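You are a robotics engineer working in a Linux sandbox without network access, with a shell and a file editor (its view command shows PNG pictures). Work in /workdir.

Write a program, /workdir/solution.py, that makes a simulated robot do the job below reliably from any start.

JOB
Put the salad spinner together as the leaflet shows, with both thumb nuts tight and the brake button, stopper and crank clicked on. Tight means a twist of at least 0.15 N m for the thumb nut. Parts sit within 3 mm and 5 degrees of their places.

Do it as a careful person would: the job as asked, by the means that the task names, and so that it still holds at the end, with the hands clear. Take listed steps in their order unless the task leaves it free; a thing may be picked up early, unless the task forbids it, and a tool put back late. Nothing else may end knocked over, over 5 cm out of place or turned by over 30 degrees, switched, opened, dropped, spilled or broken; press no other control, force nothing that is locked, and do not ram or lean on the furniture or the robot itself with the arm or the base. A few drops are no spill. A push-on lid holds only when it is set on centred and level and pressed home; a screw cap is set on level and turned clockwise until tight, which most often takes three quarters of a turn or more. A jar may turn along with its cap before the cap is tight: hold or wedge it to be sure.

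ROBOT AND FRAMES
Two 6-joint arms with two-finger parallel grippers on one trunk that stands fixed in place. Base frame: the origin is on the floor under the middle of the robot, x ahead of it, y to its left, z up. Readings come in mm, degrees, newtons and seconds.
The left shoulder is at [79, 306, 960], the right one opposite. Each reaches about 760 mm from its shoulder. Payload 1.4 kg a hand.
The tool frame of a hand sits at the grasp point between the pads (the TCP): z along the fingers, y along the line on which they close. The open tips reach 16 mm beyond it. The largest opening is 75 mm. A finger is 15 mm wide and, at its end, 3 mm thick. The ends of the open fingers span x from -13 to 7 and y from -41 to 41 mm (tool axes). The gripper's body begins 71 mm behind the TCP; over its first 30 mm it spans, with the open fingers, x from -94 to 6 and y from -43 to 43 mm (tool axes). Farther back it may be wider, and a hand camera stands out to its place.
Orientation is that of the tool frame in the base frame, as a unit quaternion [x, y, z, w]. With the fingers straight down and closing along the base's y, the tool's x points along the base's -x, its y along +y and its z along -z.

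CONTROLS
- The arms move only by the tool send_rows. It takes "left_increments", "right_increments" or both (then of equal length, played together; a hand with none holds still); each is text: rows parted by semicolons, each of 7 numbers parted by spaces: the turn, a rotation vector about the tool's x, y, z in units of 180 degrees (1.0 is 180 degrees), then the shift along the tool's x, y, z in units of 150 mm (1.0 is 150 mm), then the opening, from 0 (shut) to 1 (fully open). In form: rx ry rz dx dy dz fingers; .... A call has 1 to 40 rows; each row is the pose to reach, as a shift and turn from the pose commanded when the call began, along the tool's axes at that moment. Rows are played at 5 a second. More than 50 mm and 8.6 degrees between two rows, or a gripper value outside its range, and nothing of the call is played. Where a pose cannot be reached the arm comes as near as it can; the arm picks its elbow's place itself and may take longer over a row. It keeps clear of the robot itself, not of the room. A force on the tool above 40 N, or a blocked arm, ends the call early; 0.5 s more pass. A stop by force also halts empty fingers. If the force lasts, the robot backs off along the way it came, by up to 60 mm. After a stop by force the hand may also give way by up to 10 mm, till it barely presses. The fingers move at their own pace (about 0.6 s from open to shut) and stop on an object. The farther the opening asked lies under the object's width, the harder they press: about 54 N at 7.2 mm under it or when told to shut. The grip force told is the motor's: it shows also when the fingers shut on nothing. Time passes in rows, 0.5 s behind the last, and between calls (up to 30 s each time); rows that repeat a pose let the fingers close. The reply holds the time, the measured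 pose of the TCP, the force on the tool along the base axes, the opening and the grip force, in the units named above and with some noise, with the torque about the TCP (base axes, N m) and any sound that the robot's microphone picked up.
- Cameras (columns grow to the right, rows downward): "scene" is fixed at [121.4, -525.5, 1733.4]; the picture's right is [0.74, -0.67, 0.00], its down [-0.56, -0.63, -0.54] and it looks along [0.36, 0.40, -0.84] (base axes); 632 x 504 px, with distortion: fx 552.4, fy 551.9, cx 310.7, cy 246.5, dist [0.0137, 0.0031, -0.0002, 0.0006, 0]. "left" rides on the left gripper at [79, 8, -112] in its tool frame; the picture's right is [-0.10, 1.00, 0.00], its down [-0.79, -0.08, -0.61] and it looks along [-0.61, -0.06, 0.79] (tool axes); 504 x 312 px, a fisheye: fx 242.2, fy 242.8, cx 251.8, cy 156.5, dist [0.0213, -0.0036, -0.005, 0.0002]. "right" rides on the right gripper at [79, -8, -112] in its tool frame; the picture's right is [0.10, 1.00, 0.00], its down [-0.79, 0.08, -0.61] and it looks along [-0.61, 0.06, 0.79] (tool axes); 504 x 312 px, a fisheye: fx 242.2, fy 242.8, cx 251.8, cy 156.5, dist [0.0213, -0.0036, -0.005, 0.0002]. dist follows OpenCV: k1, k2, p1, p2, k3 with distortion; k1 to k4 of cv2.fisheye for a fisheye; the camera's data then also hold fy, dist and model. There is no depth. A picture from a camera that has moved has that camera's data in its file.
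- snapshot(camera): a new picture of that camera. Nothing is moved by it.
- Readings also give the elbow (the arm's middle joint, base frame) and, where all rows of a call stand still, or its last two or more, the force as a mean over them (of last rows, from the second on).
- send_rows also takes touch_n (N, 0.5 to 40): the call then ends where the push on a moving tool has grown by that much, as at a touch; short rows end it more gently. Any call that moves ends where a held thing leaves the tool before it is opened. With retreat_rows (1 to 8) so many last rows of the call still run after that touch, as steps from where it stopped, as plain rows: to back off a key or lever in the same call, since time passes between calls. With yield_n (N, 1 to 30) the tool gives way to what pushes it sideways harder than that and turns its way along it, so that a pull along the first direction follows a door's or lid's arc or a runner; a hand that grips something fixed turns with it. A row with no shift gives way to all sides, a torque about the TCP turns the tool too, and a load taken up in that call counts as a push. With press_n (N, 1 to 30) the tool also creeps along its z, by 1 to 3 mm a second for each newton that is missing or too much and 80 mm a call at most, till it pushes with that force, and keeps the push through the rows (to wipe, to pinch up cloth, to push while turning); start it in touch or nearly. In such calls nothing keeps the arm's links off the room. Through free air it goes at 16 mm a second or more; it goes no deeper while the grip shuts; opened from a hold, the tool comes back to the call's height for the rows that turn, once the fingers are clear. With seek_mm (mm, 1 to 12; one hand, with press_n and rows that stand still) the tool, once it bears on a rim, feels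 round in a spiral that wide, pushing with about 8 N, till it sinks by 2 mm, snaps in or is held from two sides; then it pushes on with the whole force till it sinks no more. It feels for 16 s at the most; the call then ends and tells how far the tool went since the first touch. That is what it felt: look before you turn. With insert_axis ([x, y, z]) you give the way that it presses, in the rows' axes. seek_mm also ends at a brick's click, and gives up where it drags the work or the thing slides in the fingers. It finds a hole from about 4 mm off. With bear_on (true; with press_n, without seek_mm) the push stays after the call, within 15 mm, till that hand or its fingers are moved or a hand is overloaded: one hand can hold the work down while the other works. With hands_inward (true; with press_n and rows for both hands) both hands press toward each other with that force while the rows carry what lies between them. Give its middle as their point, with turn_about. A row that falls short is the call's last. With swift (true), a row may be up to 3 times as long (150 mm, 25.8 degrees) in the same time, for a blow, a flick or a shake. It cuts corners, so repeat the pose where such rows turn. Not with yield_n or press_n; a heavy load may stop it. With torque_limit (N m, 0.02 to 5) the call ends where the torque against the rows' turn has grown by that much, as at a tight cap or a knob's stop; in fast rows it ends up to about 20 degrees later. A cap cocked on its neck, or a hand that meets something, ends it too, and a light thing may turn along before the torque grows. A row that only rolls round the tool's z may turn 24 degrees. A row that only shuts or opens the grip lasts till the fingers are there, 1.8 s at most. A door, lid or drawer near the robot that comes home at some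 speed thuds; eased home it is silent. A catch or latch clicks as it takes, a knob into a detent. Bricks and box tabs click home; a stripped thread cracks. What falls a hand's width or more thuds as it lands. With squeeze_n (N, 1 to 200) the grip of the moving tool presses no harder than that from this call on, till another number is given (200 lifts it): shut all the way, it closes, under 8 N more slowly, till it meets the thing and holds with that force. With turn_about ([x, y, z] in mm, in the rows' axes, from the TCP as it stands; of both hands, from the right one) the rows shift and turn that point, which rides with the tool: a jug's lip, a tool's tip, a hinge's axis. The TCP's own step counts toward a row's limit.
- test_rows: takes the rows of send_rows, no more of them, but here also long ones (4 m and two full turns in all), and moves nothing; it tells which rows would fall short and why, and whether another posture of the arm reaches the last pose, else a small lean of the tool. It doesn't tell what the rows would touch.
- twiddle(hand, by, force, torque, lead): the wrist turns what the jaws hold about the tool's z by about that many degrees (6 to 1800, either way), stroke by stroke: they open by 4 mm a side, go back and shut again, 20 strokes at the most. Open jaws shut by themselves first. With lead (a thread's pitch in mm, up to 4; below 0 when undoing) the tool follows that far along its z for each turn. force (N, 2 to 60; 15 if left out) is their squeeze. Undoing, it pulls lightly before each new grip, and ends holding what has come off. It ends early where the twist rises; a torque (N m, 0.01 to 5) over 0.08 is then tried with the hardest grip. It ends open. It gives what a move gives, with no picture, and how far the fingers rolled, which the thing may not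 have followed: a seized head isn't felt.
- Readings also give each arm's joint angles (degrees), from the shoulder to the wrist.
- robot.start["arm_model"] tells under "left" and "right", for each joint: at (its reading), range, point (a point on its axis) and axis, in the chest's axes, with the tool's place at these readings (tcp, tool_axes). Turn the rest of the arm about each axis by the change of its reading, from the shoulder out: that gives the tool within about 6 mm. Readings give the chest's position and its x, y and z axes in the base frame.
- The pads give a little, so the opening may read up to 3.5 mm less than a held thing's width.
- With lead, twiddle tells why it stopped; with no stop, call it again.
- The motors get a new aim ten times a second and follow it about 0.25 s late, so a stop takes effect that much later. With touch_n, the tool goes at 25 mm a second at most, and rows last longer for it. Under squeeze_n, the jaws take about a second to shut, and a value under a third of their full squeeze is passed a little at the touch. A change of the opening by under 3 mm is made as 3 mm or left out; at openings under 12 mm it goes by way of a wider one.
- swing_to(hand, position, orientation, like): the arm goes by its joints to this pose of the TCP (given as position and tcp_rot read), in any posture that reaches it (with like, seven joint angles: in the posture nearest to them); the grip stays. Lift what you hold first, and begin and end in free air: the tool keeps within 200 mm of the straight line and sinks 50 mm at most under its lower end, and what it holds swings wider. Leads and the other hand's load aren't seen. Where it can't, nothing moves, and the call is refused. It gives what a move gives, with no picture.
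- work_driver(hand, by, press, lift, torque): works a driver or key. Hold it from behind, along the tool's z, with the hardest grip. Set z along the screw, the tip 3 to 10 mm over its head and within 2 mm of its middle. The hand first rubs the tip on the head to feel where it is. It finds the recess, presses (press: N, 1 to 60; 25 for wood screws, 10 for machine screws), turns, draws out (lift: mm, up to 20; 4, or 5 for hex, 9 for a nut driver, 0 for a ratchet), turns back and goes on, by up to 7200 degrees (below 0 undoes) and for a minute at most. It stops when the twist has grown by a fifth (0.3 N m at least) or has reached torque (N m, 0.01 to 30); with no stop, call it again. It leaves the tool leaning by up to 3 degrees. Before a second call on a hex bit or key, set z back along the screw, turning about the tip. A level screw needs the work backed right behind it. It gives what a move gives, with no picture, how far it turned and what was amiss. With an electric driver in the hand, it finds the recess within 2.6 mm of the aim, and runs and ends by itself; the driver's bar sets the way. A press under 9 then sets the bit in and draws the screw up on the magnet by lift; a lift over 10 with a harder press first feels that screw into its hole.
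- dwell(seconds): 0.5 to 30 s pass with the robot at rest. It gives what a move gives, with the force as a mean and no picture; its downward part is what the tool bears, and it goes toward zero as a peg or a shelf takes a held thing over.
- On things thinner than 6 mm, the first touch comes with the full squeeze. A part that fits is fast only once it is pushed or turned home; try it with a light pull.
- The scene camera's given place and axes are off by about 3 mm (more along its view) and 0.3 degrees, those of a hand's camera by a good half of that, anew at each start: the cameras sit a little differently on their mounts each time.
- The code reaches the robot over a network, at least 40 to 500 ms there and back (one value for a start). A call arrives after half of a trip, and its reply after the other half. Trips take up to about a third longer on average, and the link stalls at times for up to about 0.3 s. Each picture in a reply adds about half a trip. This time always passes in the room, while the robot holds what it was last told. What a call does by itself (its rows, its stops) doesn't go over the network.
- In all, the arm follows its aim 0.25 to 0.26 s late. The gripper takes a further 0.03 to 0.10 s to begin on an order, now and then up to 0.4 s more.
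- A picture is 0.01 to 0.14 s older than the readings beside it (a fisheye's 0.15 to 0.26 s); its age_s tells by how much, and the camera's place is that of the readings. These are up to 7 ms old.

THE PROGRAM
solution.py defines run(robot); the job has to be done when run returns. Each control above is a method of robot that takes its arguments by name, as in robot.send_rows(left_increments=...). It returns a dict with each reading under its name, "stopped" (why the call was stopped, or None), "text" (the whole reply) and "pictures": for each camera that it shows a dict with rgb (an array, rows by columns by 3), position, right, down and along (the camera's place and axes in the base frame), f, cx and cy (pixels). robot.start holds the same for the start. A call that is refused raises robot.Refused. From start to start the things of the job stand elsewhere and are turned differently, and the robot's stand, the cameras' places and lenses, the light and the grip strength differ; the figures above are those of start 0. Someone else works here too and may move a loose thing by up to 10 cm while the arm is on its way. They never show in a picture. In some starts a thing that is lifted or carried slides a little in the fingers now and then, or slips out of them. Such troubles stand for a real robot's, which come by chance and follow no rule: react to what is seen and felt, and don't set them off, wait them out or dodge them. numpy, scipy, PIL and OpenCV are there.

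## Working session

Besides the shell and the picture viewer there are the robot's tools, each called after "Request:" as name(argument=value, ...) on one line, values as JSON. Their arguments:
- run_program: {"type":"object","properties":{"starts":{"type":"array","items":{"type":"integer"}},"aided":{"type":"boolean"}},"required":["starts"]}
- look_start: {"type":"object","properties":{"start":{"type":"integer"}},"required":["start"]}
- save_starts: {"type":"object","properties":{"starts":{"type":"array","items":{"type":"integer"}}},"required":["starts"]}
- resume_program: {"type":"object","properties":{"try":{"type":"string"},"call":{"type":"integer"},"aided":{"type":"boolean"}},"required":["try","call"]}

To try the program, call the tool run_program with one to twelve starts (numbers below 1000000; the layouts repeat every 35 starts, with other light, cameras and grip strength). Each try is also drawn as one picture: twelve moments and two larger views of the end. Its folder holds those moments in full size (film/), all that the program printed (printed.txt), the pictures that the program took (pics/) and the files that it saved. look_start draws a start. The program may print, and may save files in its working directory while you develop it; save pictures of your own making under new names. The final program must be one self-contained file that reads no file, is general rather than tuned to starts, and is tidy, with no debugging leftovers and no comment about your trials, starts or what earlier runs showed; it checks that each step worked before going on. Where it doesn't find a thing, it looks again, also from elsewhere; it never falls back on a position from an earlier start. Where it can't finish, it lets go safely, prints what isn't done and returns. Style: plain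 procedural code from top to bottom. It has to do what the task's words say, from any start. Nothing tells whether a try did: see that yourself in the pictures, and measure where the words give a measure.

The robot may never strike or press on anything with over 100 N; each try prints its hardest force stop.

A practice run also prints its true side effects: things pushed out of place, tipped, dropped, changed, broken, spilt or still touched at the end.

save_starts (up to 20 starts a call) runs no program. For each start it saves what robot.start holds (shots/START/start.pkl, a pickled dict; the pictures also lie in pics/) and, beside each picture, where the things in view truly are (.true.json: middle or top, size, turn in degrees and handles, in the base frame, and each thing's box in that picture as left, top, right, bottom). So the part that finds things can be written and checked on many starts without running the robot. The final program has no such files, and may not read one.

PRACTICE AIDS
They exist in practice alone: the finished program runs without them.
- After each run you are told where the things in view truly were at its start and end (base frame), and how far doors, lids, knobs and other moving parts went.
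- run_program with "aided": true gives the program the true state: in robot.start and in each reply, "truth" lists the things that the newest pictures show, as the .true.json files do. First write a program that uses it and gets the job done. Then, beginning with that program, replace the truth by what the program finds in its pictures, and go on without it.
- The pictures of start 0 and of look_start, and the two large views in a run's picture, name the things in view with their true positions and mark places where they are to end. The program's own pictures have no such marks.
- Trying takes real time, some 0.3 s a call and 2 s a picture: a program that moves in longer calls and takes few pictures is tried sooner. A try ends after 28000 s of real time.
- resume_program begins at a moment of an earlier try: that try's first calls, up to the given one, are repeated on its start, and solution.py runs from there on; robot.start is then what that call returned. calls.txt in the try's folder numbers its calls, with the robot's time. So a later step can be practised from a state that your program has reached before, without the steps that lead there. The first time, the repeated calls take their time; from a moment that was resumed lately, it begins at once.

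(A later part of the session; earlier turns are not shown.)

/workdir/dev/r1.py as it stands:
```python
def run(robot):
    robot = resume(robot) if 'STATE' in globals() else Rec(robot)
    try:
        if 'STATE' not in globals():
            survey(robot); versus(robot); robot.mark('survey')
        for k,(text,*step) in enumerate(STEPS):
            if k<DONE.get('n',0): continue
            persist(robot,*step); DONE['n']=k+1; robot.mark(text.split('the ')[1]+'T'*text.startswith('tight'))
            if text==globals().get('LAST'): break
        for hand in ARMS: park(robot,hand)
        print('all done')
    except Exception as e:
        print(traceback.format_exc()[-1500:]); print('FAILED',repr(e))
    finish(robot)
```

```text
plan button right cost 1.4 grip [0. 0. 9.] q [ -0.  34.  21. -71.   0.   0.] [ 46.  49. -31. -34.   3.  12.] tilt 16
plan button right cost 1.6 grip [0. 0. 9.] q [ -1.  29.  29. -74.  -0.  -0.] [ 48.  50. -33. -33.   2.   8.] tilt 16
plan button right cost 2.3 grip [0. 0. 9.] q [ -6.  31.  27. -83.  -0.  -0.] [ 30.  48. -28. -44.   3.   6.] tilt 24
plan button right cost 4.0 grip [0. 0. 9.] q [   6.   23.   46. -100.   -0.   -0.] [ 44.  46. -22. -56.  -0.  -0.] tilt 32
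plan button right cost 4.2 grip [0. 0. 9.] q [  1.  30.  33. -95.   0.   0.] [ 52.  45. -19. -57.  -3.  -5.] tilt 32
plan button right cost 4.3 grip [0. 0. 9.] q [  1.  32.  29. -93.   0.   0.] [ 48.  48. -25. -55.  -1.  -1.] tilt 32
plan cover left cost 0.9 grip [20.  0.  5.] q [-31.  44.   4. -52.  -7. -56.] [-56.  45. -21. -32.   2.  11.] tilt 8
plan cover left cost 1.2 grip [20.  0.  5.] q [-22.  43.   6. -49.  -0. -66.] [-45.  42. -16. -27.  -0.  30.] tilt 0
plan cover left cost 1.2 grip [20.  0.  5.] q [-25.  48.  -4. -47.  -7. -66.] [-48.  43. -17. -34.   2.  18.] tilt 8
plan cover left cost 1.2 grip [35.  0.  5.] q [-18.  52. -12. -43.  -7. -68.] [-41.  46. -23. -31.   1.  11.] tilt 8
plan cover left cost 1.3 grip [20.  0.  5.] q [-20.  53. -15. -42.  -8. -70.] [-45.  46. -23. -31.  -2. -14.] tilt 8
plan cover left cost 1.3 grip [20.  0.  5.] q [-31.  48.  -4. -48.  -7. -60.] [-52.  46. -23. -30.   5.  37.] tilt 8
plan cover left cost 1.4 grip [20.  0.  5.] q [-35.  47.  -2. -49.  -7. -56.] [-62.  47. -25. -28.  -5. -42.] tilt 8
plan cover left cost 1.5 grip [20.  0.  5.] q [ -9.  46.  -2. -47.  -8. -78.] [-45.  46. -23. -31.  -2. -14.] tilt 8
plan cover left cost 16.2 grip [-12.  -44.    1.5] q [-25.  52.  -4. -86.  15.  18.] [-37.  55. -33. -48. -32. -47.] tilt 40
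plan cover left cost 2.0 grip [20.  0.  5.] q [-16.  57. -22. -37.  -8. -78.] [-37.  50. -31. -27.   3.  22.] tilt 8
plan cover left cost 2.0 grip [20.  0.  5.] q [-26.  50.  -8. -45.  -7. -64.] [-45.  46. -23. -27.   7.  60.] tilt 8
plan cover left cost 2.1 grip [20.  0.  5.] q [ -9.  55. -18. -39.  -8. -79.] [-41.  49. -29. -27.  -4. -33.] tilt 8
plan cover left cost 2.2 grip [20.  0.  5.] q [-18.  49.  -7. -44.  -8. -75.] [-38.  46. -23. -31.   3.  23.] tilt 8
plan cover left cost 2.4 grip [20.  0.  5.] q [-15.  50.  -9. -44.  -8. -73.] [-49.  46. -23. -27.  -7. -63.] tilt 8
plan cover left cost 2.4 grip [35.  0.  5.] q [-13.  47.  -2. -49. -15. -72.] [-39.  48. -26. -36.   8.  31.] tilt 16
plan cover left cost 2.5 grip [35.  0.  5.] q [-14.  40.  10. -54. -15. -75.] [-45.  47. -24. -37.   7.  27.] tilt 16
plan cover left cost 2.6 grip [20.  0.  5.] q [-10.  60. -29. -35. -16. -80.] [-40.  46. -23. -37.  -8. -29.] tilt 16
plan cover left cost 2.6 grip [35.  0.  5.] q [-19.  61. -30. -36. -15. -73.] [-38.  48. -27. -34.  10.  37.] tilt 16
plan cover left cost 2.7 grip [20.  0.  5.] q [-15.  63. -34. -34. -15. -74.] [-40.  45. -21. -37.  10.  38.] tilt 16
plan cover left cost 2.7 grip [50.  0.  5.] q [-21.  62. -32. -31.  -0. -68.] [-32.  43. -16. -27.  -0.  92.] tilt 0
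plan cover left cost 3.1 grip [20.  0.  5.] q [ -7.  65. -38. -30. -16. -80.] [-31.  44. -19. -39.   8.  30.] tilt 16
plan cover left cost 3.3 grip [20.  0.  5.] q [ -9.  64. -36. -30. -16. -82.] [-32.  47. -25. -33.  12.  46.] tilt 16
plan cover left cost 3.3 grip [20.  0.  5.] q [-10.  64. -35. -30.  -8. -80.] [-40.  45. -21. -25.  -8. -80.] tilt 8
plan cover left cost 3.7 grip [20.  0.  5.] q [-12.  56. -20. -34.   8. 104.] [-46.  48. -26. -28.   6.  46.] tilt 8
plan cover left cost 4.6 grip [20.  0.  5.] q [ -3.  66. -37. -29.  -8.  91.] [-41.  51. -28. -23.   8. -94.] tilt 8
plan cover left cost 5.7 grip [20.  0.  5.] q [ -4.  69. -46. -25. -16. -84.] [-27.  39. -11. -44.  -1.  -3.] tilt 16
plan cover left cost 6.5 grip [20.  0.  5.] q [ -3.  69. -46. -24. -16. -87.] [-32.  47. -25. -33.  12.  46.] tilt 16
< truncated lines 127-373 >
...t 1.1 grip [ 0.  0. 18.] q [-15.  55. -20. -51.  -0.  -0.] [ 37.  46. -28. -34.  -1.  -4.] tilt 16
plan second nut right cost 1.2 grip [ 0.  0. 18.] q [-13.  49.  -9. -56.   0.   0.] [ 40.  47. -29. -33.  -0.  -0.] tilt 16
plan second nut right cost 1.2 grip [ 0.  0. 18.] q [-17.  49.  -9. -56.  -0.  -0.] [ 36.  46. -29. -34.   2.   5.] tilt 16
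plan second nut right cost 1.9 grip [ 0.  0. 18.] q [-12.  46.  -4. -58.   0.   0.] [ 34.  49. -34. -32.   0.   0.] tilt 16
plan second nut right cost 2.3 grip [ 0.  0. 18.] q [ -7.  35.  17. -77.   0.  -0.] [ 48.  41. -17. -47.  -1.  -2.] tilt 24
plan second nut right cost 2.3 grip [ 0.  0. 18.] q [ -8.  49.  -8. -65.  -0.   0.] [ 44.  43. -22. -45.  -3.  -6.] tilt 24
plan second nut right cost 2.3 grip [ 0.  0. 18.] q [-10.  43.   3. -70.  -0.  -0.] [ 46.  43. -21. -46.   2.   4.] tilt 24
plan spring left cost 3.0 grip [ 0.  0. 15.] q [-51.  64. -34. -29.   8. -82.] [-17.  39. -11. -26.  -8.  73.] tilt 8
plan spring right cost 0.0 grip [ 0.  0. 15.] q [  8.  21.  43. -64.  -0.   0.] [ 48.  34.  -4. -30.  -0.  -3.] tilt 0
plan spring right cost 0.0 grip [ 0.  0. 15.] q [ -6.  23.  41. -63.  -0.  -0.] [ 46.  29.   4. -33.  -0.  -1.] tilt 0
plan spring right cost 0.0 grip [ 0.  0. 15.] q [ 11.  47.  -3. -44.  -0.  -0.] [ 52.  25.  10. -35.  -0.   0.] tilt 0
plan spring right cost 0.1 grip [ 0.  0. 15.] q [ 20.  25.  35. -60.  -0.   0.] [ 59.  35.  -6. -29.  -0.   6.] tilt 0
plan spring right cost 0.3 grip [ 0.  0. 15.] q [ 11.  44.   2. -54.  -0.  -0.] [ 34.  42. -19. -31.   1.   6.] tilt 8
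plan spring right cost 0.3 grip [ 0.  0. 15.] q [ 13.  17.  48. -73.  -0.  -0.] [ 51.  45. -23. -30.   1.   5.] tilt 8
plan spring right cost 0.3 grip [ 0.  0. 15.] q [ 16.  40.   8. -57.  -0.  -0.] [ 45.  38. -12. -34.   0.   1.] tilt 8
plan spring right cost 0.3 grip [ 0.  0. 15.] q [ 25.  47.  -5. -51.   0.   0.] [ 53.  42. -18. -32.   0.   2.] tilt 8
plan spring right cost 0.3 grip [ 0.  0. 15.] q [ 27.  21.  42. -71.  -0.  -0.] [ 46.  39. -13. -34.   1.   5.] tilt 8
plan spring right cost 0.4 grip [ 0.  0. 15.] q [ 13.  40.   8. -56.  -0.  -0.] [ 39.  46. -25. -29.   1.   7.] tilt 8
plan spring right cost 0.5 grip [ 0.  0. 15.] q [  7.  26.  37. -56.   2. -11.] [ 34.  28.   8. -28.  -1.   6.] tilt 8
plan spring right cost 0.5 grip [ 0.  0. 15.] q [ 17.  56. -19. -36.  -0. -41.] [ 37.  38. -10. -28.  -0.  -6.] tilt 0
plan spring right cost 0.5 grip [ 0.  0. 15.] q [ 27.  60. -29. -38.   4.  29.] [ 51.  45. -23. -30.  -0.  -1.] tilt 8
plan spring right cost 0.6 grip [ 0.  0. 15.] q [ 28.  12.  56. -73.   5.  41.] [ 54.  29.   3. -40.   1.   5.] tilt 8
plan spring right cost 0.8 grip [ 0.  0. 15.] q [ 18.  24.  41. -57.   2. -11.] [ 64.  30.   4. -29.  -6.  45.] tilt 8
plan spring right cost 1.0 grip [ 0.  0. 15.] q [  4.  23.  39. -78.   0.  -0.] [ 26.  42. -19. -40.   0.   1.] tilt 16
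plan spring right cost 1.0 grip [ 0.  0. 15.] q [ 14.  36.  17. -69.   0.   0.] [ 37.  46. -26. -37.   0.   1.] tilt 16
plan spring right cost 1.0 grip [ 0.  0. 15.] q [ 19.  19.  46. -66.  -0. -66.] [ 47.  39. -12. -27.  -0.  -3.] tilt 0
plan spring right cost 1.0 grip [ 0.  0. 15.] q [ 29.  34.  19. -70.   0.   0.] [ 44.  41. -17. -40.   1.   2.] tilt 16
plan spring right cost 1.1 grip [ 0.  0. 15.] q [ 16.  38.  13. -67.  -0.  -0.] [ 47.  47. -28. -36.   2.   7.] tilt 16
plan spring right cost 1.2 grip [ 0.  0. 15.] q [ 21.  54. -17. -51.   8.  29.] [ 34.  40. -15. -41.  -1.  -3.] tilt 16
plan spring right cost 1.3 grip [ 0.  0. 15.] q [ 16.  31.  24. -71.  -0.   0.] [ 46.  49. -31. -34.  -1.  -3.] tilt 16
plan spring right cost 2.3 grip [ 0.  0. 15.] q [ 14.  25.  37. -86.   0.   0.] [ 31.  48. -28. -44.  -3.  -7.] tilt 24
plan spring right cost 2.3 grip [ 0.  0. 15.] q [ 16.  59. -26. -57.   0.   0.] [ 45.  24.  12. -60.   2.   4.] tilt 24
plan spring right cost 2.3 grip [ 0.  0. 15.] q [ 23.  57. -23. -58.   6.  15.] [ 44.  35.  -5. -54.   0.   1.] tilt 24
plan spring right cost 23.5 grip [ 0.  0. 15.] q [  34.   19.   57. -115.   12.   15.] [ 51.  16.  29. -85.  -4.  -5.] tilt 40
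plan spring right cost 4.5 grip [ 0.  0. 15.] q [ 29.  23.  43. -93.  18.  31.] [ 48.  34.  -1. -65.   1.   1.] tilt 32
plan spring right cost 4.6 grip [ 0.  0. 15.] q [  8.  61. -28. -61.  17.  29.] [ 19.  29.   6. -68.   1.   2.] tilt 32
plan spring right cost 5.0 grip [ 0.  0. 15.] q [ 17.  22.  44. -87.  25.  48.] [ 32.  14.  28. -74.   1.   2.] tilt 32
plan spring right cost 7.5 grip [ 0.  0. 15.] q [  12.   19.   57. -115.   12.   15.] [ 35.  20.  24. -84.   6.   7.] tilt 40
plan spring right cost 7.5 grip [ 0.  0. 15.] q [  34.   25.   46. -110.   12.   15.] [ 43.  40.  -7. -73.   4.   5.] tilt 40
plan spring right cost 7.6 grip [ 0.  0. 15.] q [ 28.  43.  10. -80.  31.  45.] [ 51.  38.  -5. -74.   3.   3.] tilt 40
plan spring right cost 7.7 grip [ 0.  0. 15.] q [  31.   21.   54. -113.   12.   15.] [ 49.  19.  26. -85.  -3.  -3.] tilt 40
plan spring right cost 7.9 grip [ 0.  0. 15.] q [ 27.  31.  34. -99.  22.  30.] [ 44.  23.  20. -83.  -1.  -1.] tilt 40
plan stopper right cost 0.0 grip [ 0.  0. 10.] q [-13.  39.  12. -51.  -0.  -0.] [ 40.  35.  -4. -31.  -0. -10.] tilt 0
plan stopper right cost 0.0 grip [ 0.  0. 10.] q [-21.  30.  28. -58.  -0.   0.] [ 38.  30.   3. -34.  -0.  -3.] tilt 0
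plan stopper right cost 0.0 grip [ 0.  0. 10.] q [-22.  38.  14. -52.  -0.   0.] [ 40.  35.  -4. -31.  -0.  -6.] tilt 0
plan stopper right cost 0.0 grip [ 0.  0. 10.] q [-37.  37.  17. -53.  -0.   0.] [ 38.  17.  23. -40.  -0.  -6.] tilt 0
plan stopper right cost 0.0 grip [ 0.  0. 10.] q [-40.  33.  23. -56.  -0.   0.] [ 35.  25.  11. -36.  -0.  11.] tilt 0
plan stopper right cost 0.1 grip [ 0.  0. 10.] q [-19.  28.  33. -61.  -0.   0.] [ 41.  33.  -1. -32.  -0.   3.] tilt 0
plan stopper right cost 0.1 grip [ 0.  0. 10.] q [-38.  57. -21. -36.  -0.  -0.] [ 17.  39. -11. -28.  -0. -12.] tilt 0
plan stopper right cost 0.2 grip [ 0.  0. 10.] q [-18.  31.  27. -58.  -0.  -0.] [ 34.  39. -11. -28.  -0.  19.] tilt 0
plan stopper right cost 0.2 grip [ 0.  0. 10.] q [-21.  57. -21. -36.  -0.   0.] [ 29.  39. -11. -28.  -0. -24.] tilt 0
plan stopper right cost 0.2 grip [ 0.  0. 10.] q [-29.  46.  -1. -45.  -0.  -0.] [ 31.  30.   5. -34.  -0. -30.] tilt 0
plan stopper right cost 0.3 grip [ 0.  0. 10.] q [ -3.  37.  15. -60.  -0.  -0.] [ 48.  47. -25. -30.   0.   2.] tilt 8
plan stopper right cost 0.3 grip [ 0.  0. 10.] q [ -7.  27.  33. -67.  -0.  -0.] [ 36.  42. -16. -33.   1.   6.] tilt 8
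plan stopper right cost 0.3 grip [ 0.  0. 10.] q [ -8.  41.   7. -56.   0.   0.] [ 38.  36.  -8. -37.  -0.  -3.] tilt 8
plan stopper right cost 0.3 grip [ 0.  0. 10.] q [-10.  28.  30. -67.  -0.   0.] [ 47.  41. -15. -34.  -1.  -4.] tilt 8
plan stopper right cost 0.3 grip [ 0.  0. 10.] q [-10.  36.  16. -61.  -0.  -0.] [ 41.  35.  -6. -37.  -1.  -9.] tilt 8
plan stopper right cost 0.3 grip [ 0.  0. 10.] q [-16.  33.  21. -63.   0.   0.] [ 48.  28.   6. -42.   1.  10.] tilt 8
plan stopper right cost 0.3 grip [ 0.  0. 10.] q [-19.  30.  27. -65.  -0.  -0.] [ 39.  34.  -4. -38.   0.   3.] tilt 8
plan stopper right cost 0.3 grip [ 0.  0. 10.] q [-24.  51. -12. -47.  -0.   0.] [ 32.  39. -12. -35.   1.   9.] tilt 8
plan stopper right cost 0.3 grip [ 0.  0. 10.] q [-30.  35.  18. -61.   0.   0.] [ 48.  42. -16. -33.  -1.  -5.] tilt 8
plan stopper right cost 0.3 grip [ 0.  0. 10.] q [-31.  34.  20. -62.  -0.  -0.] [ 32.  34.  -4. -38.  -2. -13.] tilt 8
plan stopper right cost 0.3 grip [ 0.  0. 10.] q [-36.  40.   8. -57.   0.   0.] [ 28.  34.  -4. -38.   2.  14.] tilt 8
plan stopper right cost 0.4 grip [ 0.  0. 10.] q [ -9.  29.  30. -66.  -0.  -0.] [ 33.  44. -21. -31.   3.  23.] tilt 8
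plan stopper right cost 0.4 grip [ 0.  0. 10.] q [-14.  44.   2. -54.   0.   0.] [ 37.  44. -20. -32.  -1.  -8.] tilt 8
plan stopper right cost 0.4 grip [ 0.  0. 10.] q [-19.  35.  18. -61.   0.   0.] [ 35.  46. -24. -30.   1.   5.] tilt 8
plan stopper right cost 0.5 grip [ 0.  0. 10.] q [-21.  36.  17. -61.  -0.  -0.] [ 31.  47. -26. -29.  -3. -22.] tilt 8
plan stopper right cost 0.5 grip [ 0.  0. 10.] q [-25.  40.  10. -58.   0.   0.] [ 31.  47. -26. -29.  -3. -22.] tilt 8
plan stopper right cost 1.1 grip [ 0.  0. 10.] q [-14.  26.  33. -76.   0.   0.] [ 36.  46. -25. -37.  -5. -18.] tilt 16
plan stopper right cost 1.7 grip [ 0.  0. 10.] q [ -6.  44.   3. -62.   0.  -0.] [ 38.  52. -34. -34.   0.   1.] tilt 16
plan stopper right cost 1.7 grip [ 0.  0. 10.] q [-14.  32.  23. -72.  -0.   0.] [ 36.  51. -33. -34.   4.  14.] tilt 16
plan stopper right cost 2.3 grip [ 0.  0. 10.] q [ -3.  35.  21. -79.  -0.  -0.] [ 35.  49. -28. -45.  -5. -12.] tilt 24
plan stopper right cost 2.3 grip [ 0.  0. 10.] q [ -7.  34.  22. -80.   0.   0.] [ 40.  45. -20. -48.  -1.  -2.] tilt 24
plan stopper right cost 2.4 grip [ 0.  0. 10.] q [-11.  38.  15. -77.   0.   0.] [ 35.  49. -28. -45.  -6. -13.] tilt 24
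plan stopper right cost 2.9 grip [ 0.  0. 10.] q [ -8.  34.  22. -80.  -0.  -0.] [ 38.  50. -31. -39. -15. -36.] tilt 24
plan stopper right cost 3.7 grip [ 0.  0. 10.] q [ -8.  32.  26. -82.  -0.  -0.] [ 34.  54. -38. -41.   2.   4.] tilt 24
 1  435   47 -107 n15 now  33 best   9 -> 370    0  -60 r 2/10   4s    0/8    0/8    0/8    2/8   1/16    1/8   1/16(l180/ 2)    0/8(r180/ 2)    0/8    0/8    0/0   1/16
 2  555  -17   66 n15 now 228 best  35 -> 450   40   15 l 1/13   4s   2/16   5/32    1/8   3/16   2/16   3/16   3/24(l180/ 2)   1/16(r180/10)   8/40   1/16   2/24   6/40
 3  432  -77  -74 n15 now  33 best   8 -> 370    0  -60 r 2/10   4s    0/8    0/8    0/8    3/8   1/16    1/8   1/16(l180/ 2)    0/8(r180/ 2)    0/8    0/8    0/0   1/16
 4  406  -34   86 n 5 now  26 best  26                           2s   1/16    2/0   1/16   6/16    0/8    9/0    1/8(r180/ 2)   1/16(r180/ 2)   5/32    0/8   2/16   2/24
 5  493   -5  -89 n15 now  57 best  15 -> 370   20  -30 r 1/13   4s    0/8    0/8    0/8    3/8   1/16    1/8   1/16(l180/ 2)    0/8(r180/ 2)    0/8    0/8    0/8   1/16
 6  423    9  -70 n13 now  23 best  19                           3s   1/16   1/16    1/8   2/16   2/24   3/16   2/24(l180/10)    0/8(r180/ 2)   1/16   1/16    0/8   4/32
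 7  542  -24  -91 n15 now  77 best  14 -> 410   20  -15 r 3/13   5s    1/8    0/8    0/8    1/8   1/16    2/8   2/24(l180/ 2)    0/8(r180/ 2)   8/40    0/8    0/8   2/24
 8  530 -144  -92 n15 now 269 best  34 -> 410  -80 -105 r 0/10   4s   2/24    1/8   3/24   7/32  R2/24  e9/16   1/16(r180/ 2)    0/8(r180/ 2)   8/40    1/8    0/0   2/24
 9  408 -106  -85 n15 now  30 best   5 -> 310  -60  -15 r 0/10   4s    0/8    0/0    0/8    2/8   R0/8    1/8    0/8(r180/ 2)    0/0(r180/ 2)    0/0    0/0    0/0    0/8
10  518   32  115 n15 now 145 best  35 -> 450   40   15 l 3/19   4s   2/24   3/24    1/8   3/16   2/16   6/16   3/24(l180/ 2)   1/16(r180/10)   1/16   1/16   2/24   6/32
11  482  -17  -88 n15 now  46 best  11 -> 390   20  -15 r 1/13   5s    0/8    0/8    0/8    1/8   1/16    2/8   1/16(l180/ 2)    0/8(r180/ 2)  24/40    0/8    0/8   1/16
12  520   10 -153 n15 now  66 best  14 -> 410   20  -75 r 5/13   5s    1/8   1/16    0/8    2/8   1/16    2/8   2/24(l180/10)    0/8(r180/ 2)   4/32   2/16    0/8   2/24
13  437  -22   17 n15 now  95 best   4 -> 310    0  -15 l 0/10   4s    0/0    0/0    0/0    1/0    0/8    1/0    0/8(r180/ 2)    0/0(r180/ 2)    0/0    0/0    0/0    0/8
14  561  -71  -78 n15 now 149 best  49 -> 450  -60  -90 r 1/13   4s   2/24   3/24   2/24   7/32  R4/32   8/32   2/24(r150/18)    1/8(r180/ 2)   1/16   1/16    0/0   6/40
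15  465   -9   90 n15 now  40 best  11 -> 390  -20   60 l 1/13   4s    1/8    1/0    0/8    2/0    0/8    3/0    0/8(r180/ 2)    0/8(r180/ 2)    0/0    0/0   1/16   1/16
16  417  -64  -87 n15 now  36 best  16 -> 410    0    0 r 1/13   4s   1/16    0/8    0/8   3/16   2/16   3/16   1/16(l180/ 2)    0/8(r180/ 2)   2/24    0/8    1/8   2/24
17  373  -30  -17 n15 now  10 best   6                           4s    0/8    0/0    0/8    2/8   2/16   2/16    1/8(r180/ 2)    0/0(r180/ 2)    1/0    0/0    0/0    0/8
18  426 -175  172 n15 now  24 best   6 -> 290  -80 -105 r 1/10   4s    0/8    0/0    1/8    1/8   R0/0    1/8    0/8(r180/ 2)    0/0(r180/ 2)    0/0    0/0    INF   1/16
19  484 -144  -90 n15 now  45 best  38                           4s   7/40   1/16  R4/32  R5/24   R0/8Re12/24   2/24(r160/18)    1/8(r180/ 2)   1/16   1/16    0/0   5/32
20  445 -103   18 n15 now  41 best   9 -> 350  -40   15 r 1/10   5s    0/8    0/0    0/8    1/8   1/16    2/8    0/8(r180/ 2)    0/0(r180/ 2)    0/0    0/0    0/8   2/24
21  454  -91  165 n15 now  47 best  17 -> 370  -40  165 r 2/10   5s    1/8    2/0    0/8    2/8    0/8    7/0    0/8(r180/ 2)    1/8(r180/ 2)    0/8    0/8    0/8   2/24
22  527   -7  102 n15 now 207 best  47 -> 470  -60 -150 r 5/19   3s   4/32   4/24   3/24  12/40   2/24 e10/16   1/16(r180/10)   1/16(r180/10)   2/24   2/24    0/8   4/32
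23  477   -4  -84 n15 now  54 best  13 -> 390  -40  180 r 5/13   4s   1/16    2/8   1/16   4/16    0/8    4/8    0/8(r180/ 2)   1/16(r180/ 2)   1/16   1/16    0/8   1/16
24  407   -1   -7 n15 now  12 best   7                           4s    0/8    1/8    0/8   3/16   2/16   2/16   1/16(l180/ 2)    0/8(r180/ 2)    0/8    0/8    0/8   1/16
25  542  -19  -97 n15 now  81 best  32 -> 450   60    0 l 4/13   4s   1/16   4/24    0/8   2/16   2/16   3/16   4/32(l180/ 2)   1/16(r180/10)   1/16   1/16   3/24   5/32
26  436 -146  -87 n15 now  25 best   5 -> 290  -60  -45 r 0/10   4s    0/8    0/0    1/8    1/8   R0/8    1/8    0/8(r180/ 2)    0/0(r180/ 2)    1/8    0/0    0/0    1/8
27  574   42   83 n15 now 518 best  46 -> 450  100  -30 l 4/13   4s   2/24   3/24    0/8    2/8   1/16   6/16   6/40(l180/ 2)   2/24(l180/ 2)   8/40   4/32   2/24   6/32
28  520   54  -89 n15 now  81 best  24 -> 430   40 -120 l 6/10   4s   1/16   5/32    0/8    2/0    1/8    3/8   3/24(l160/10)   2/24(l180/ 2)   7/40   4/32    0/8   2/24
29  402 -143   65 n15 now  98 best  16 -> 350 -100   45 r 0/10   5s   1/16    1/0   1/16  R3/24   R0/8Re19/16   1/16(r180/ 2)    0/0(r180/ 2)    0/8    0/0    0/8   2/24
30  378  -17 -113 n15 now  15 best  11                           4s    0/8   2/16    0/8    2/8   1/16    2/8   1/16(r180/ 2)    0/8(r180/ 2)   2/24   1/16    0/8   2/16
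31  592   45   76 n15 now 528 best 132 -> 470   80  -45 l 6/26   4s   2/24   4/32    1/8   5/16   2/24   e9/8   6/40(l180/10)   2/24(l180/ 2)   L3/8   4/32   2/16   6/40
32  466  -47    0 n15 now 103 best  17 -> 410    0    0 r 0/10   4s   1/16    0/8    0/8    4/8   2/16   3/16   1/16(l180/ 2)    0/8(r180/ 2)    0/8    0/8    1/8   3/24
33  392  -60  -95 n15 now  27 best   6 -> 330  -20  -30 r 1/10   4s    0/8    0/0    0/8    1/8   1/16    1/8    0/8(r180/ 2)    0/0(r180/ 2)    1/8    0/0    0/0    0/8
34  458   -3  112 n15 now 109 best  31 -> 450   20   45 l 2/13   4s   2/16   4/24   1/16    8/8   1/16    5/8   1/16(l180/ 2)   2/16(r160/18)    0/8    0/8   4/24   4/32
```

```bash
cd /workdir/dev; cat mk.sh; wc -l k.py c.py s.py f.py p.py m.py v.py g.py h.py j1.py j2.py dbg.py r1.py; cat k.py c.py p.py
```

```text
#!/bin/bash
# usage: mk.sh files... ; concatenates dev sources into solution.py
cd /workdir/dev; cat k.py c.py s.py f.py p.py m.py v.py g.py h.py j*.py dbg.py "$@" > ../solution.py; python3 -m py_compile ../solution.py
  133 k.py
   32 c.py
  118 s.py
  116 f.py
   85 p.py
  188 m.py
  203 v.py
   86 g.py
  226 h.py
  161 j1.py
  248 j2.py
   80 dbg.py
   14 r1.py
 1690 total
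import math

import cv2
import numpy as np
from scipy import ndimage
from scipy.spatial import ConvexHull
from scipy.spatial.transform import Rotation

# ---------------------------------------------------------------- poses

DOWN = np.diag([-1.0, 1.0, -1.0])
UP = np.array([0.0, 0.0, 1.0])


def rot(axis, degrees):
    c, s = math.cos(math.radians(degrees)), math.sin(math.radians(degrees))
    if axis == "x":
        return np.array([[1, 0, 0], [0, c, -s], [0, s, c]])
    if axis == "y":
        return np.array([[c, 0, s], [0, 1, 0], [-s, 0, c]])
    return np.array([[c, -s, 0], [s, c, 0], [0, 0, 1]])


def pose(point=(0, 0, 0), axes=None):
    T = np.eye(4)
    T[:3, 3] = point
    if axes is not None:
        T[:3, :3] = axes
    return T


def inverse(T):
    return pose(-T[:3, :3].T @ T[:3, 3], T[:3, :3].T)


def apply(T, points):
    return np.asarray(points, float) @ T[:3, :3].T + T[:3, 3]


def turn_matrix(vector):
    return cv2.Rodrigues(np.radians(np.asarray(vector, float)))[0]


def turn_vector(axes):
    return Rotation.from_matrix(axes).as_rotvec(degrees=True)


def shifted(T, shift):
    return pose(shift) @ T


def nudged(T, step):
    """T shifted by step[:3] and turned about its own origin by step[3:], in its parent's axes."""
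    return pose(T[:3, 3] + step[:3], turn_matrix(step[3:]) @ T[:3, :3])


def difference(A, B):
    """The step that nudges B to A."""
    return np.r_[A[:3, 3] - B[:3, 3], turn_vector(A[:3, :3] @ B[:3, :3].T)]


def wrap(degrees):
    return (degrees + 180.0) % 360.0 - 180.0


def bearing(vector):
    return math.degrees(math.atan2(vector[1], vector[0]))


def apart(A, B):
    """The level distance between two poses."""
    return math.hypot(*(A - B)[:2, 3])


def hand_axes(heading, tilt, lean=0.0):
    """Fingers down, pointing by tilt toward heading and by lean to the left of it, with the camera behind them."""
    return rot("z", heading) @ rot("x", lean) @ rot("y", -tilt) @ DOWN


# ---------------------------------------------------------------- arm geometry

ARM_BASE = {"left": np.array([60.0, 300.0, 960.0]), "right": np.array([60.0, -300.0, 960.0])}
LINKS = np.array([[0, 0, 0], [20, 0, 0], [0, 0, 264], [245, 0, 60], [0, 0, -74], [0, 0, 0]], float)
JOINT_AXES = "zyyyxz"
TCP_IN_WRIST = pose([-44.0, 0.0, -166.3], DOWN)
JOINT_LOW = np.array([-148.0, -88.0, -88.0, -178.0, -88.0, -118.0])
JOINT_HIGH = np.array([148.0, 118.0, 85.0, -2.0, 88.0, 118.0])


def joints_of(reply, hand):
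    """The six joint readings, counted about the base's axes from the arm's square posture."""
    a = reply[hand + "_joint angles"]
    side = 1.0 if hand == "right" else -1.0
    return np.array([side * a[0], a[1], a[3] - 90.0, a[4] - 90.0, side * (90.0 - a[5]), -side * a[6]])


def chain(hand, q):
    """The TCP's pose, and a point on each joint's axis with that axis."""
    point, axes, points, spins = ARM_BASE[hand], np.eye(3), [], []
    for link, name, angle in zip(LINKS, JOINT_AXES, q):
        point = point + axes @ link
        points.append(point)
        spins.append(axes[:, "xyz".index(name)])
        axes = axes @ rot(name, angle)
    return pose(point, axes) @ TCP_IN_WRIST, np.array(points), np.array(spins)


def forward(hand, q):
    return chain(hand, q)[0]


def jacobian(hand, q):
    """Shift (mm) and turn (degrees) of the TCP for one degree of each joint."""
    T, points, spins = chain(hand, q)
    return np.vstack([np.radians(np.cross(spins, T[:3, 3] - points)).T, spins.T])


def solve_joints(hand, T):
    """The elbow-up joint angles for a pose of the TCP, or for an array of poses; NaN beyond the arm's length."""
    wrist = T @ inverse(TCP_IN_WRIST)
    x, y, z = np.moveaxis(wrist[..., :3, 3] - ARM_BASE[hand], -1, 0)
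    swing = np.arctan2(y, x)
    c, s = np.cos(swing)[..., None], np.sin(swing)[..., None]
    ahead, across = c * wrist[..., 0, :3] + s * wrist[..., 1, :3], c * wrist[..., 1, :3] - s * wrist[..., 0, :3]
    pitch = np.arctan2(ahead[..., 2], wrist[..., 2, 2])
    side, roll = -np.arcsin(np.clip(across[..., 2], -1, 1)), np.arctan2(across[..., 0], across[..., 1])
    out, up = np.hypot(x, y) - 20.0 + 74.0 * np.sin(pitch), z + 74.0 * np.cos(pitch)
    upper, fore = 264.0, math.hypot(245.0, 60.0)
    cosine = (out ** 2 + up ** 2 - upper ** 2 - fore ** 2) / (2 * upper * fore)
    bend = np.arccos(np.where(np.abs(cosine) < 1, cosine, np.nan))
    shoulder = np.arctan2(out, up) - np.arctan2(fore * np.sin(bend), upper + fore * np.cos(bend))
    elbow = bend - math.atan2(245.0, 60.0)
    return np.degrees(np.stack([swing, shoulder, elbow, pitch - shoulder - elbow, side, roll], -1))


# ---------------------------------------------------------------- cameras

def camera_pose(picture):
    axes = np.column_stack([picture["right"], picture["down"], picture["along"]]).astype(float)
    u, _, vt = np.linalg.svd(axes)
    return pose(picture["position"], u @ vt)


def lens_curve(picture, angle):
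    k, a2 = picture["dist"], angle * angle
    return angle * (1 + a2 * (k[0] + a2 * (k[1] + a2 * (k[2] + a2 * k[3]))))


def project(picture, points):
    """Pixels of points given in a hand camera's axes."""
    points = np.asarray(points, float)
    side = np.maximum(np.hypot(points[..., 0], points[..., 1]), 1e-9)
    scale = lens_curve(picture, np.minimum(np.arctan2(side, points[..., 2]), 1.5)) / side
    return np.stack([picture["cx"] + picture["f"] * scale * points[..., 0],
                     picture["cy"] + picture["fy"] * scale * points[..., 1]], -1)


def sight_lines(picture, pixels):
    """Unit directions of pixels, in a hand camera's axes."""
    pixels = np.asarray(pixels, float)
    x, y = (pixels[..., 0] - picture["cx"]) / picture["f"], (pixels[..., 1] - picture["cy"]) / picture["fy"]
    radius = np.maximum(np.hypot(x, y), 1e-9)
    table = np.linspace(0, 1.5, 300)
    angle = np.interp(radius, lens_curve(picture, table), table)
    return np.stack([np.sin(angle) * x / radius, np.sin(angle) * y / radius, np.cos(angle)], -1)


# ---------------------------------------------------------------- the parts

TABLE, TRAY, PEG = 740.0, 744.0, 750.0
WELL, PORT, DRIVE, IDLER, STUDS = (-54.0, 0.0), (36.0, -56.1), (54.0, 0.0), (22.0, 0.0), ((-12.0, 46.0), (-12.0, -46.0))


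def mark(radius, height, x=0.0, y=0.0):
    return solid("mark", circle(radius, x, y), height - 1, height, edges="m")


def part(solids, colour, seed, area, radius, levels=(TRAY, TABLE), marker=None, bulk=None):
    """A model, sought as a patch of colour of about that area around seed. Marker shows how it is turned.

    It takes up that radius around seed, and its origin lies at one of the levels: on a tray, or on the table.
    """
    bulk = [piece for piece in solids if piece["edges"] != "m"] if bulk is None else bulk
    return {"solids": solids, "colour": colour, "seed": np.array(seed, float), "area": area, "radius": radius,
            "levels": levels, "marker": marker, "bulk": bulk}


FORK = [solid("green", rounded_box(-16.7, 16.7, -98.3, -85.5), 80.8, 90, edges="sk"),
        solid("green", rounded_box(9.4, 16.5, -98.5, -89.2), 90, 101, rounded_box(13, 16.6, -98.5, -89.2), "sk"),
        solid("green", rounded_box(-16.5, -9.4, -98.5, -89.2), 90, 101, rounded_box(-16.6, -13, -98.5, -89.2), "sk")]
BASKET_WALL = solid("white", circle(58.4), 0, 67, circle(72.4), "s")
PARTS = {
    "bowl": part([solid("green", circle(10.65), 5.8, 10, edges="s"), solid("green", circle(4), 10, 18, edges="s"),
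                  mark(56.1, 1.1), mark(64.1, 1.9), mark(85.6, 90.7)] + FORK,
                 "green", (0, 0, 10), 360, 80, (TABLE, TABLE), ("green", [(x, -92, 88) for x in (-13, -5, 5, 13)]),
                 [solid("hand", circle(70), 0, 91, circle(87), "")] + FORK),
    "basket": part([BASKET_WALL], "white", (0, 0, 36), 11000, 65,
                   bulk=[BASKET_WALL, solid("white", circle(11), 60, 95, edges="")]),
    "lid": part([solid("green", circle(87.6), -0.3, 0, edges="s"),
                 solid("white", rounded_box(-9.9, 9.9, -100.1, -83.2), -3.2, 1.1, edges="s"),
                 solid("green", circle(10.8, *WELL), 0, 17.1, edges="o"), mark(6.85, 17.1, *WELL),
                 solid("green", circle(11.35, *PORT), 0, 7.4, edges="o"), mark(8.3, 7.4, *PORT), mark(5, 0)]
                + [solid("steel", circle(2.7, *stud), 0, 15.2, edges="s") for stud in STUDS]
                + [solid("steel", circle(1.9, *pin), 0, 9.9, edges="s") for pin in (DRIVE, IDLER)],
                "green", (0, 0, 0), 17000, 95, (TRAY + 10.4, TABLE + 10.4),
                ("white", [(x, y, 1) for x in (-5, 0, 5) for y in (-96, -90)])),
    "drive gear": part([solid("white", circle(22.2), 0.3, 10), solid("white", circle(4.1), 10, 31.7, edges="s")],
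                       "white", (0, 0, 8), 1500, 23, (PEG, TABLE)),
    "idler gear": part([solid("blue", circle(10.05), 0.1, 9.9), mark(2.88, 9.9)], "blue", (0, 0, 5), 340, 12, (PEG, TABLE)),
    "pinion": part([solid("yellow", circle(12.0), 0.3, 10), mark(4.1, 10)], "yellow", (0, 0, 5), 470, 13, (PEG, TABLE)),
    "cover": part([solid("lime", rounded_box(-25.8, 79.8, -27.8, 27.8, 5.8, 17.4), 1, 17.5, edges="s"),
                   solid("lime", rounded_box(-21.9, -2.1, -56, 56), 1, 4.8, edges="s"), mark(4.87, 17.5, *DRIVE)]
                  + [mark(3.3, 4.8, *stud) for stud in STUDS],
                  "lime", (22, 0, 11), 6300, 45,
                  marker=("lime", [(72, 0, 17), (66, 20, 17), (66, -20, 17), (-6, 50, 5), (-18, 50, 5), (-6, -50, 5), (-18, -50, 5)])),
    "first nut": part([solid("black", circle(12.15), 17.8, 27.7, edges="s"), solid("black", circle(7.15), 1.3, 17.8, edges="s")],
                      "black", (0, 0, 19), 600, 20),
    "spring": part([solid("wire", circle(6.5), 0, 26, edges="s")], "wire", (0, 0, 13), 300, 7),
    "button": part([solid("red", circle(14.05), 0.8, 21.2)], "red", (0, 0, 11), 850, 15),
    "stopper": part([solid("orange", circle(10.7), 8, 19.9, edges="s")], "orange", (0, 0, 14), 440, 12),
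    "crank": part([solid("white", circle(26.2), 1.2, 12), solid("lime", circle(6.2, 18, 0), 13.4, 34.9, edges="s")],
                  "white", (0, 0, 8), 1800, 27, marker=("lime", [(18, 0, 18), (18, 0, 25), (18, 0, 32)])),
}
PARTS["lid"]["bulk"][0] = solid("green", circle(87.6), -11, -4, edges="")
PARTS["second nut"] = PARTS["first nut"]
LARGE = ("bowl", "basket", "lid", "cover")

# Where each thing at rest was last seen, by name; the names of those that are put together; and maps of the table.
THINGS, ASSEMBLY, GROUND = {}, ["bowl"], {}
GRID = np.stack(np.meshgrid(np.arange(150, 850, 5.0), np.arange(-700, 700, 5.0), TABLE + 2, indexing="ij"), -1)[:, :, 0]


def ground_at(kind, point):
    cell = np.clip(np.round((point[:2] - GRID[0, 0, :2]) / 5).astype(int), 0, np.array(GRID.shape[:2]) - 1)
    return GROUND[kind][cell[0], cell[1]]


def upright(T, height=None):
    return pose(T[:3, 3] if height is None else np.r_[T[:2, 3], height], rot("z", bearing(T[:3, 0])))


def note_place(name, T):
    """Records where a thing stands. What is put together with it goes along."""
    T = upright(T)
    if name in THINGS and not PARTS[name]["marker"]:
        T = pose(T[:3, 3], THINGS[name][:3, :3])
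    if name in ASSEMBLY and name in THINGS:
        change = T @ inverse(THINGS[name])
        THINGS.update({other: change @ THINGS[other] for other in ASSEMBLY})
    THINGS[name] = T
```

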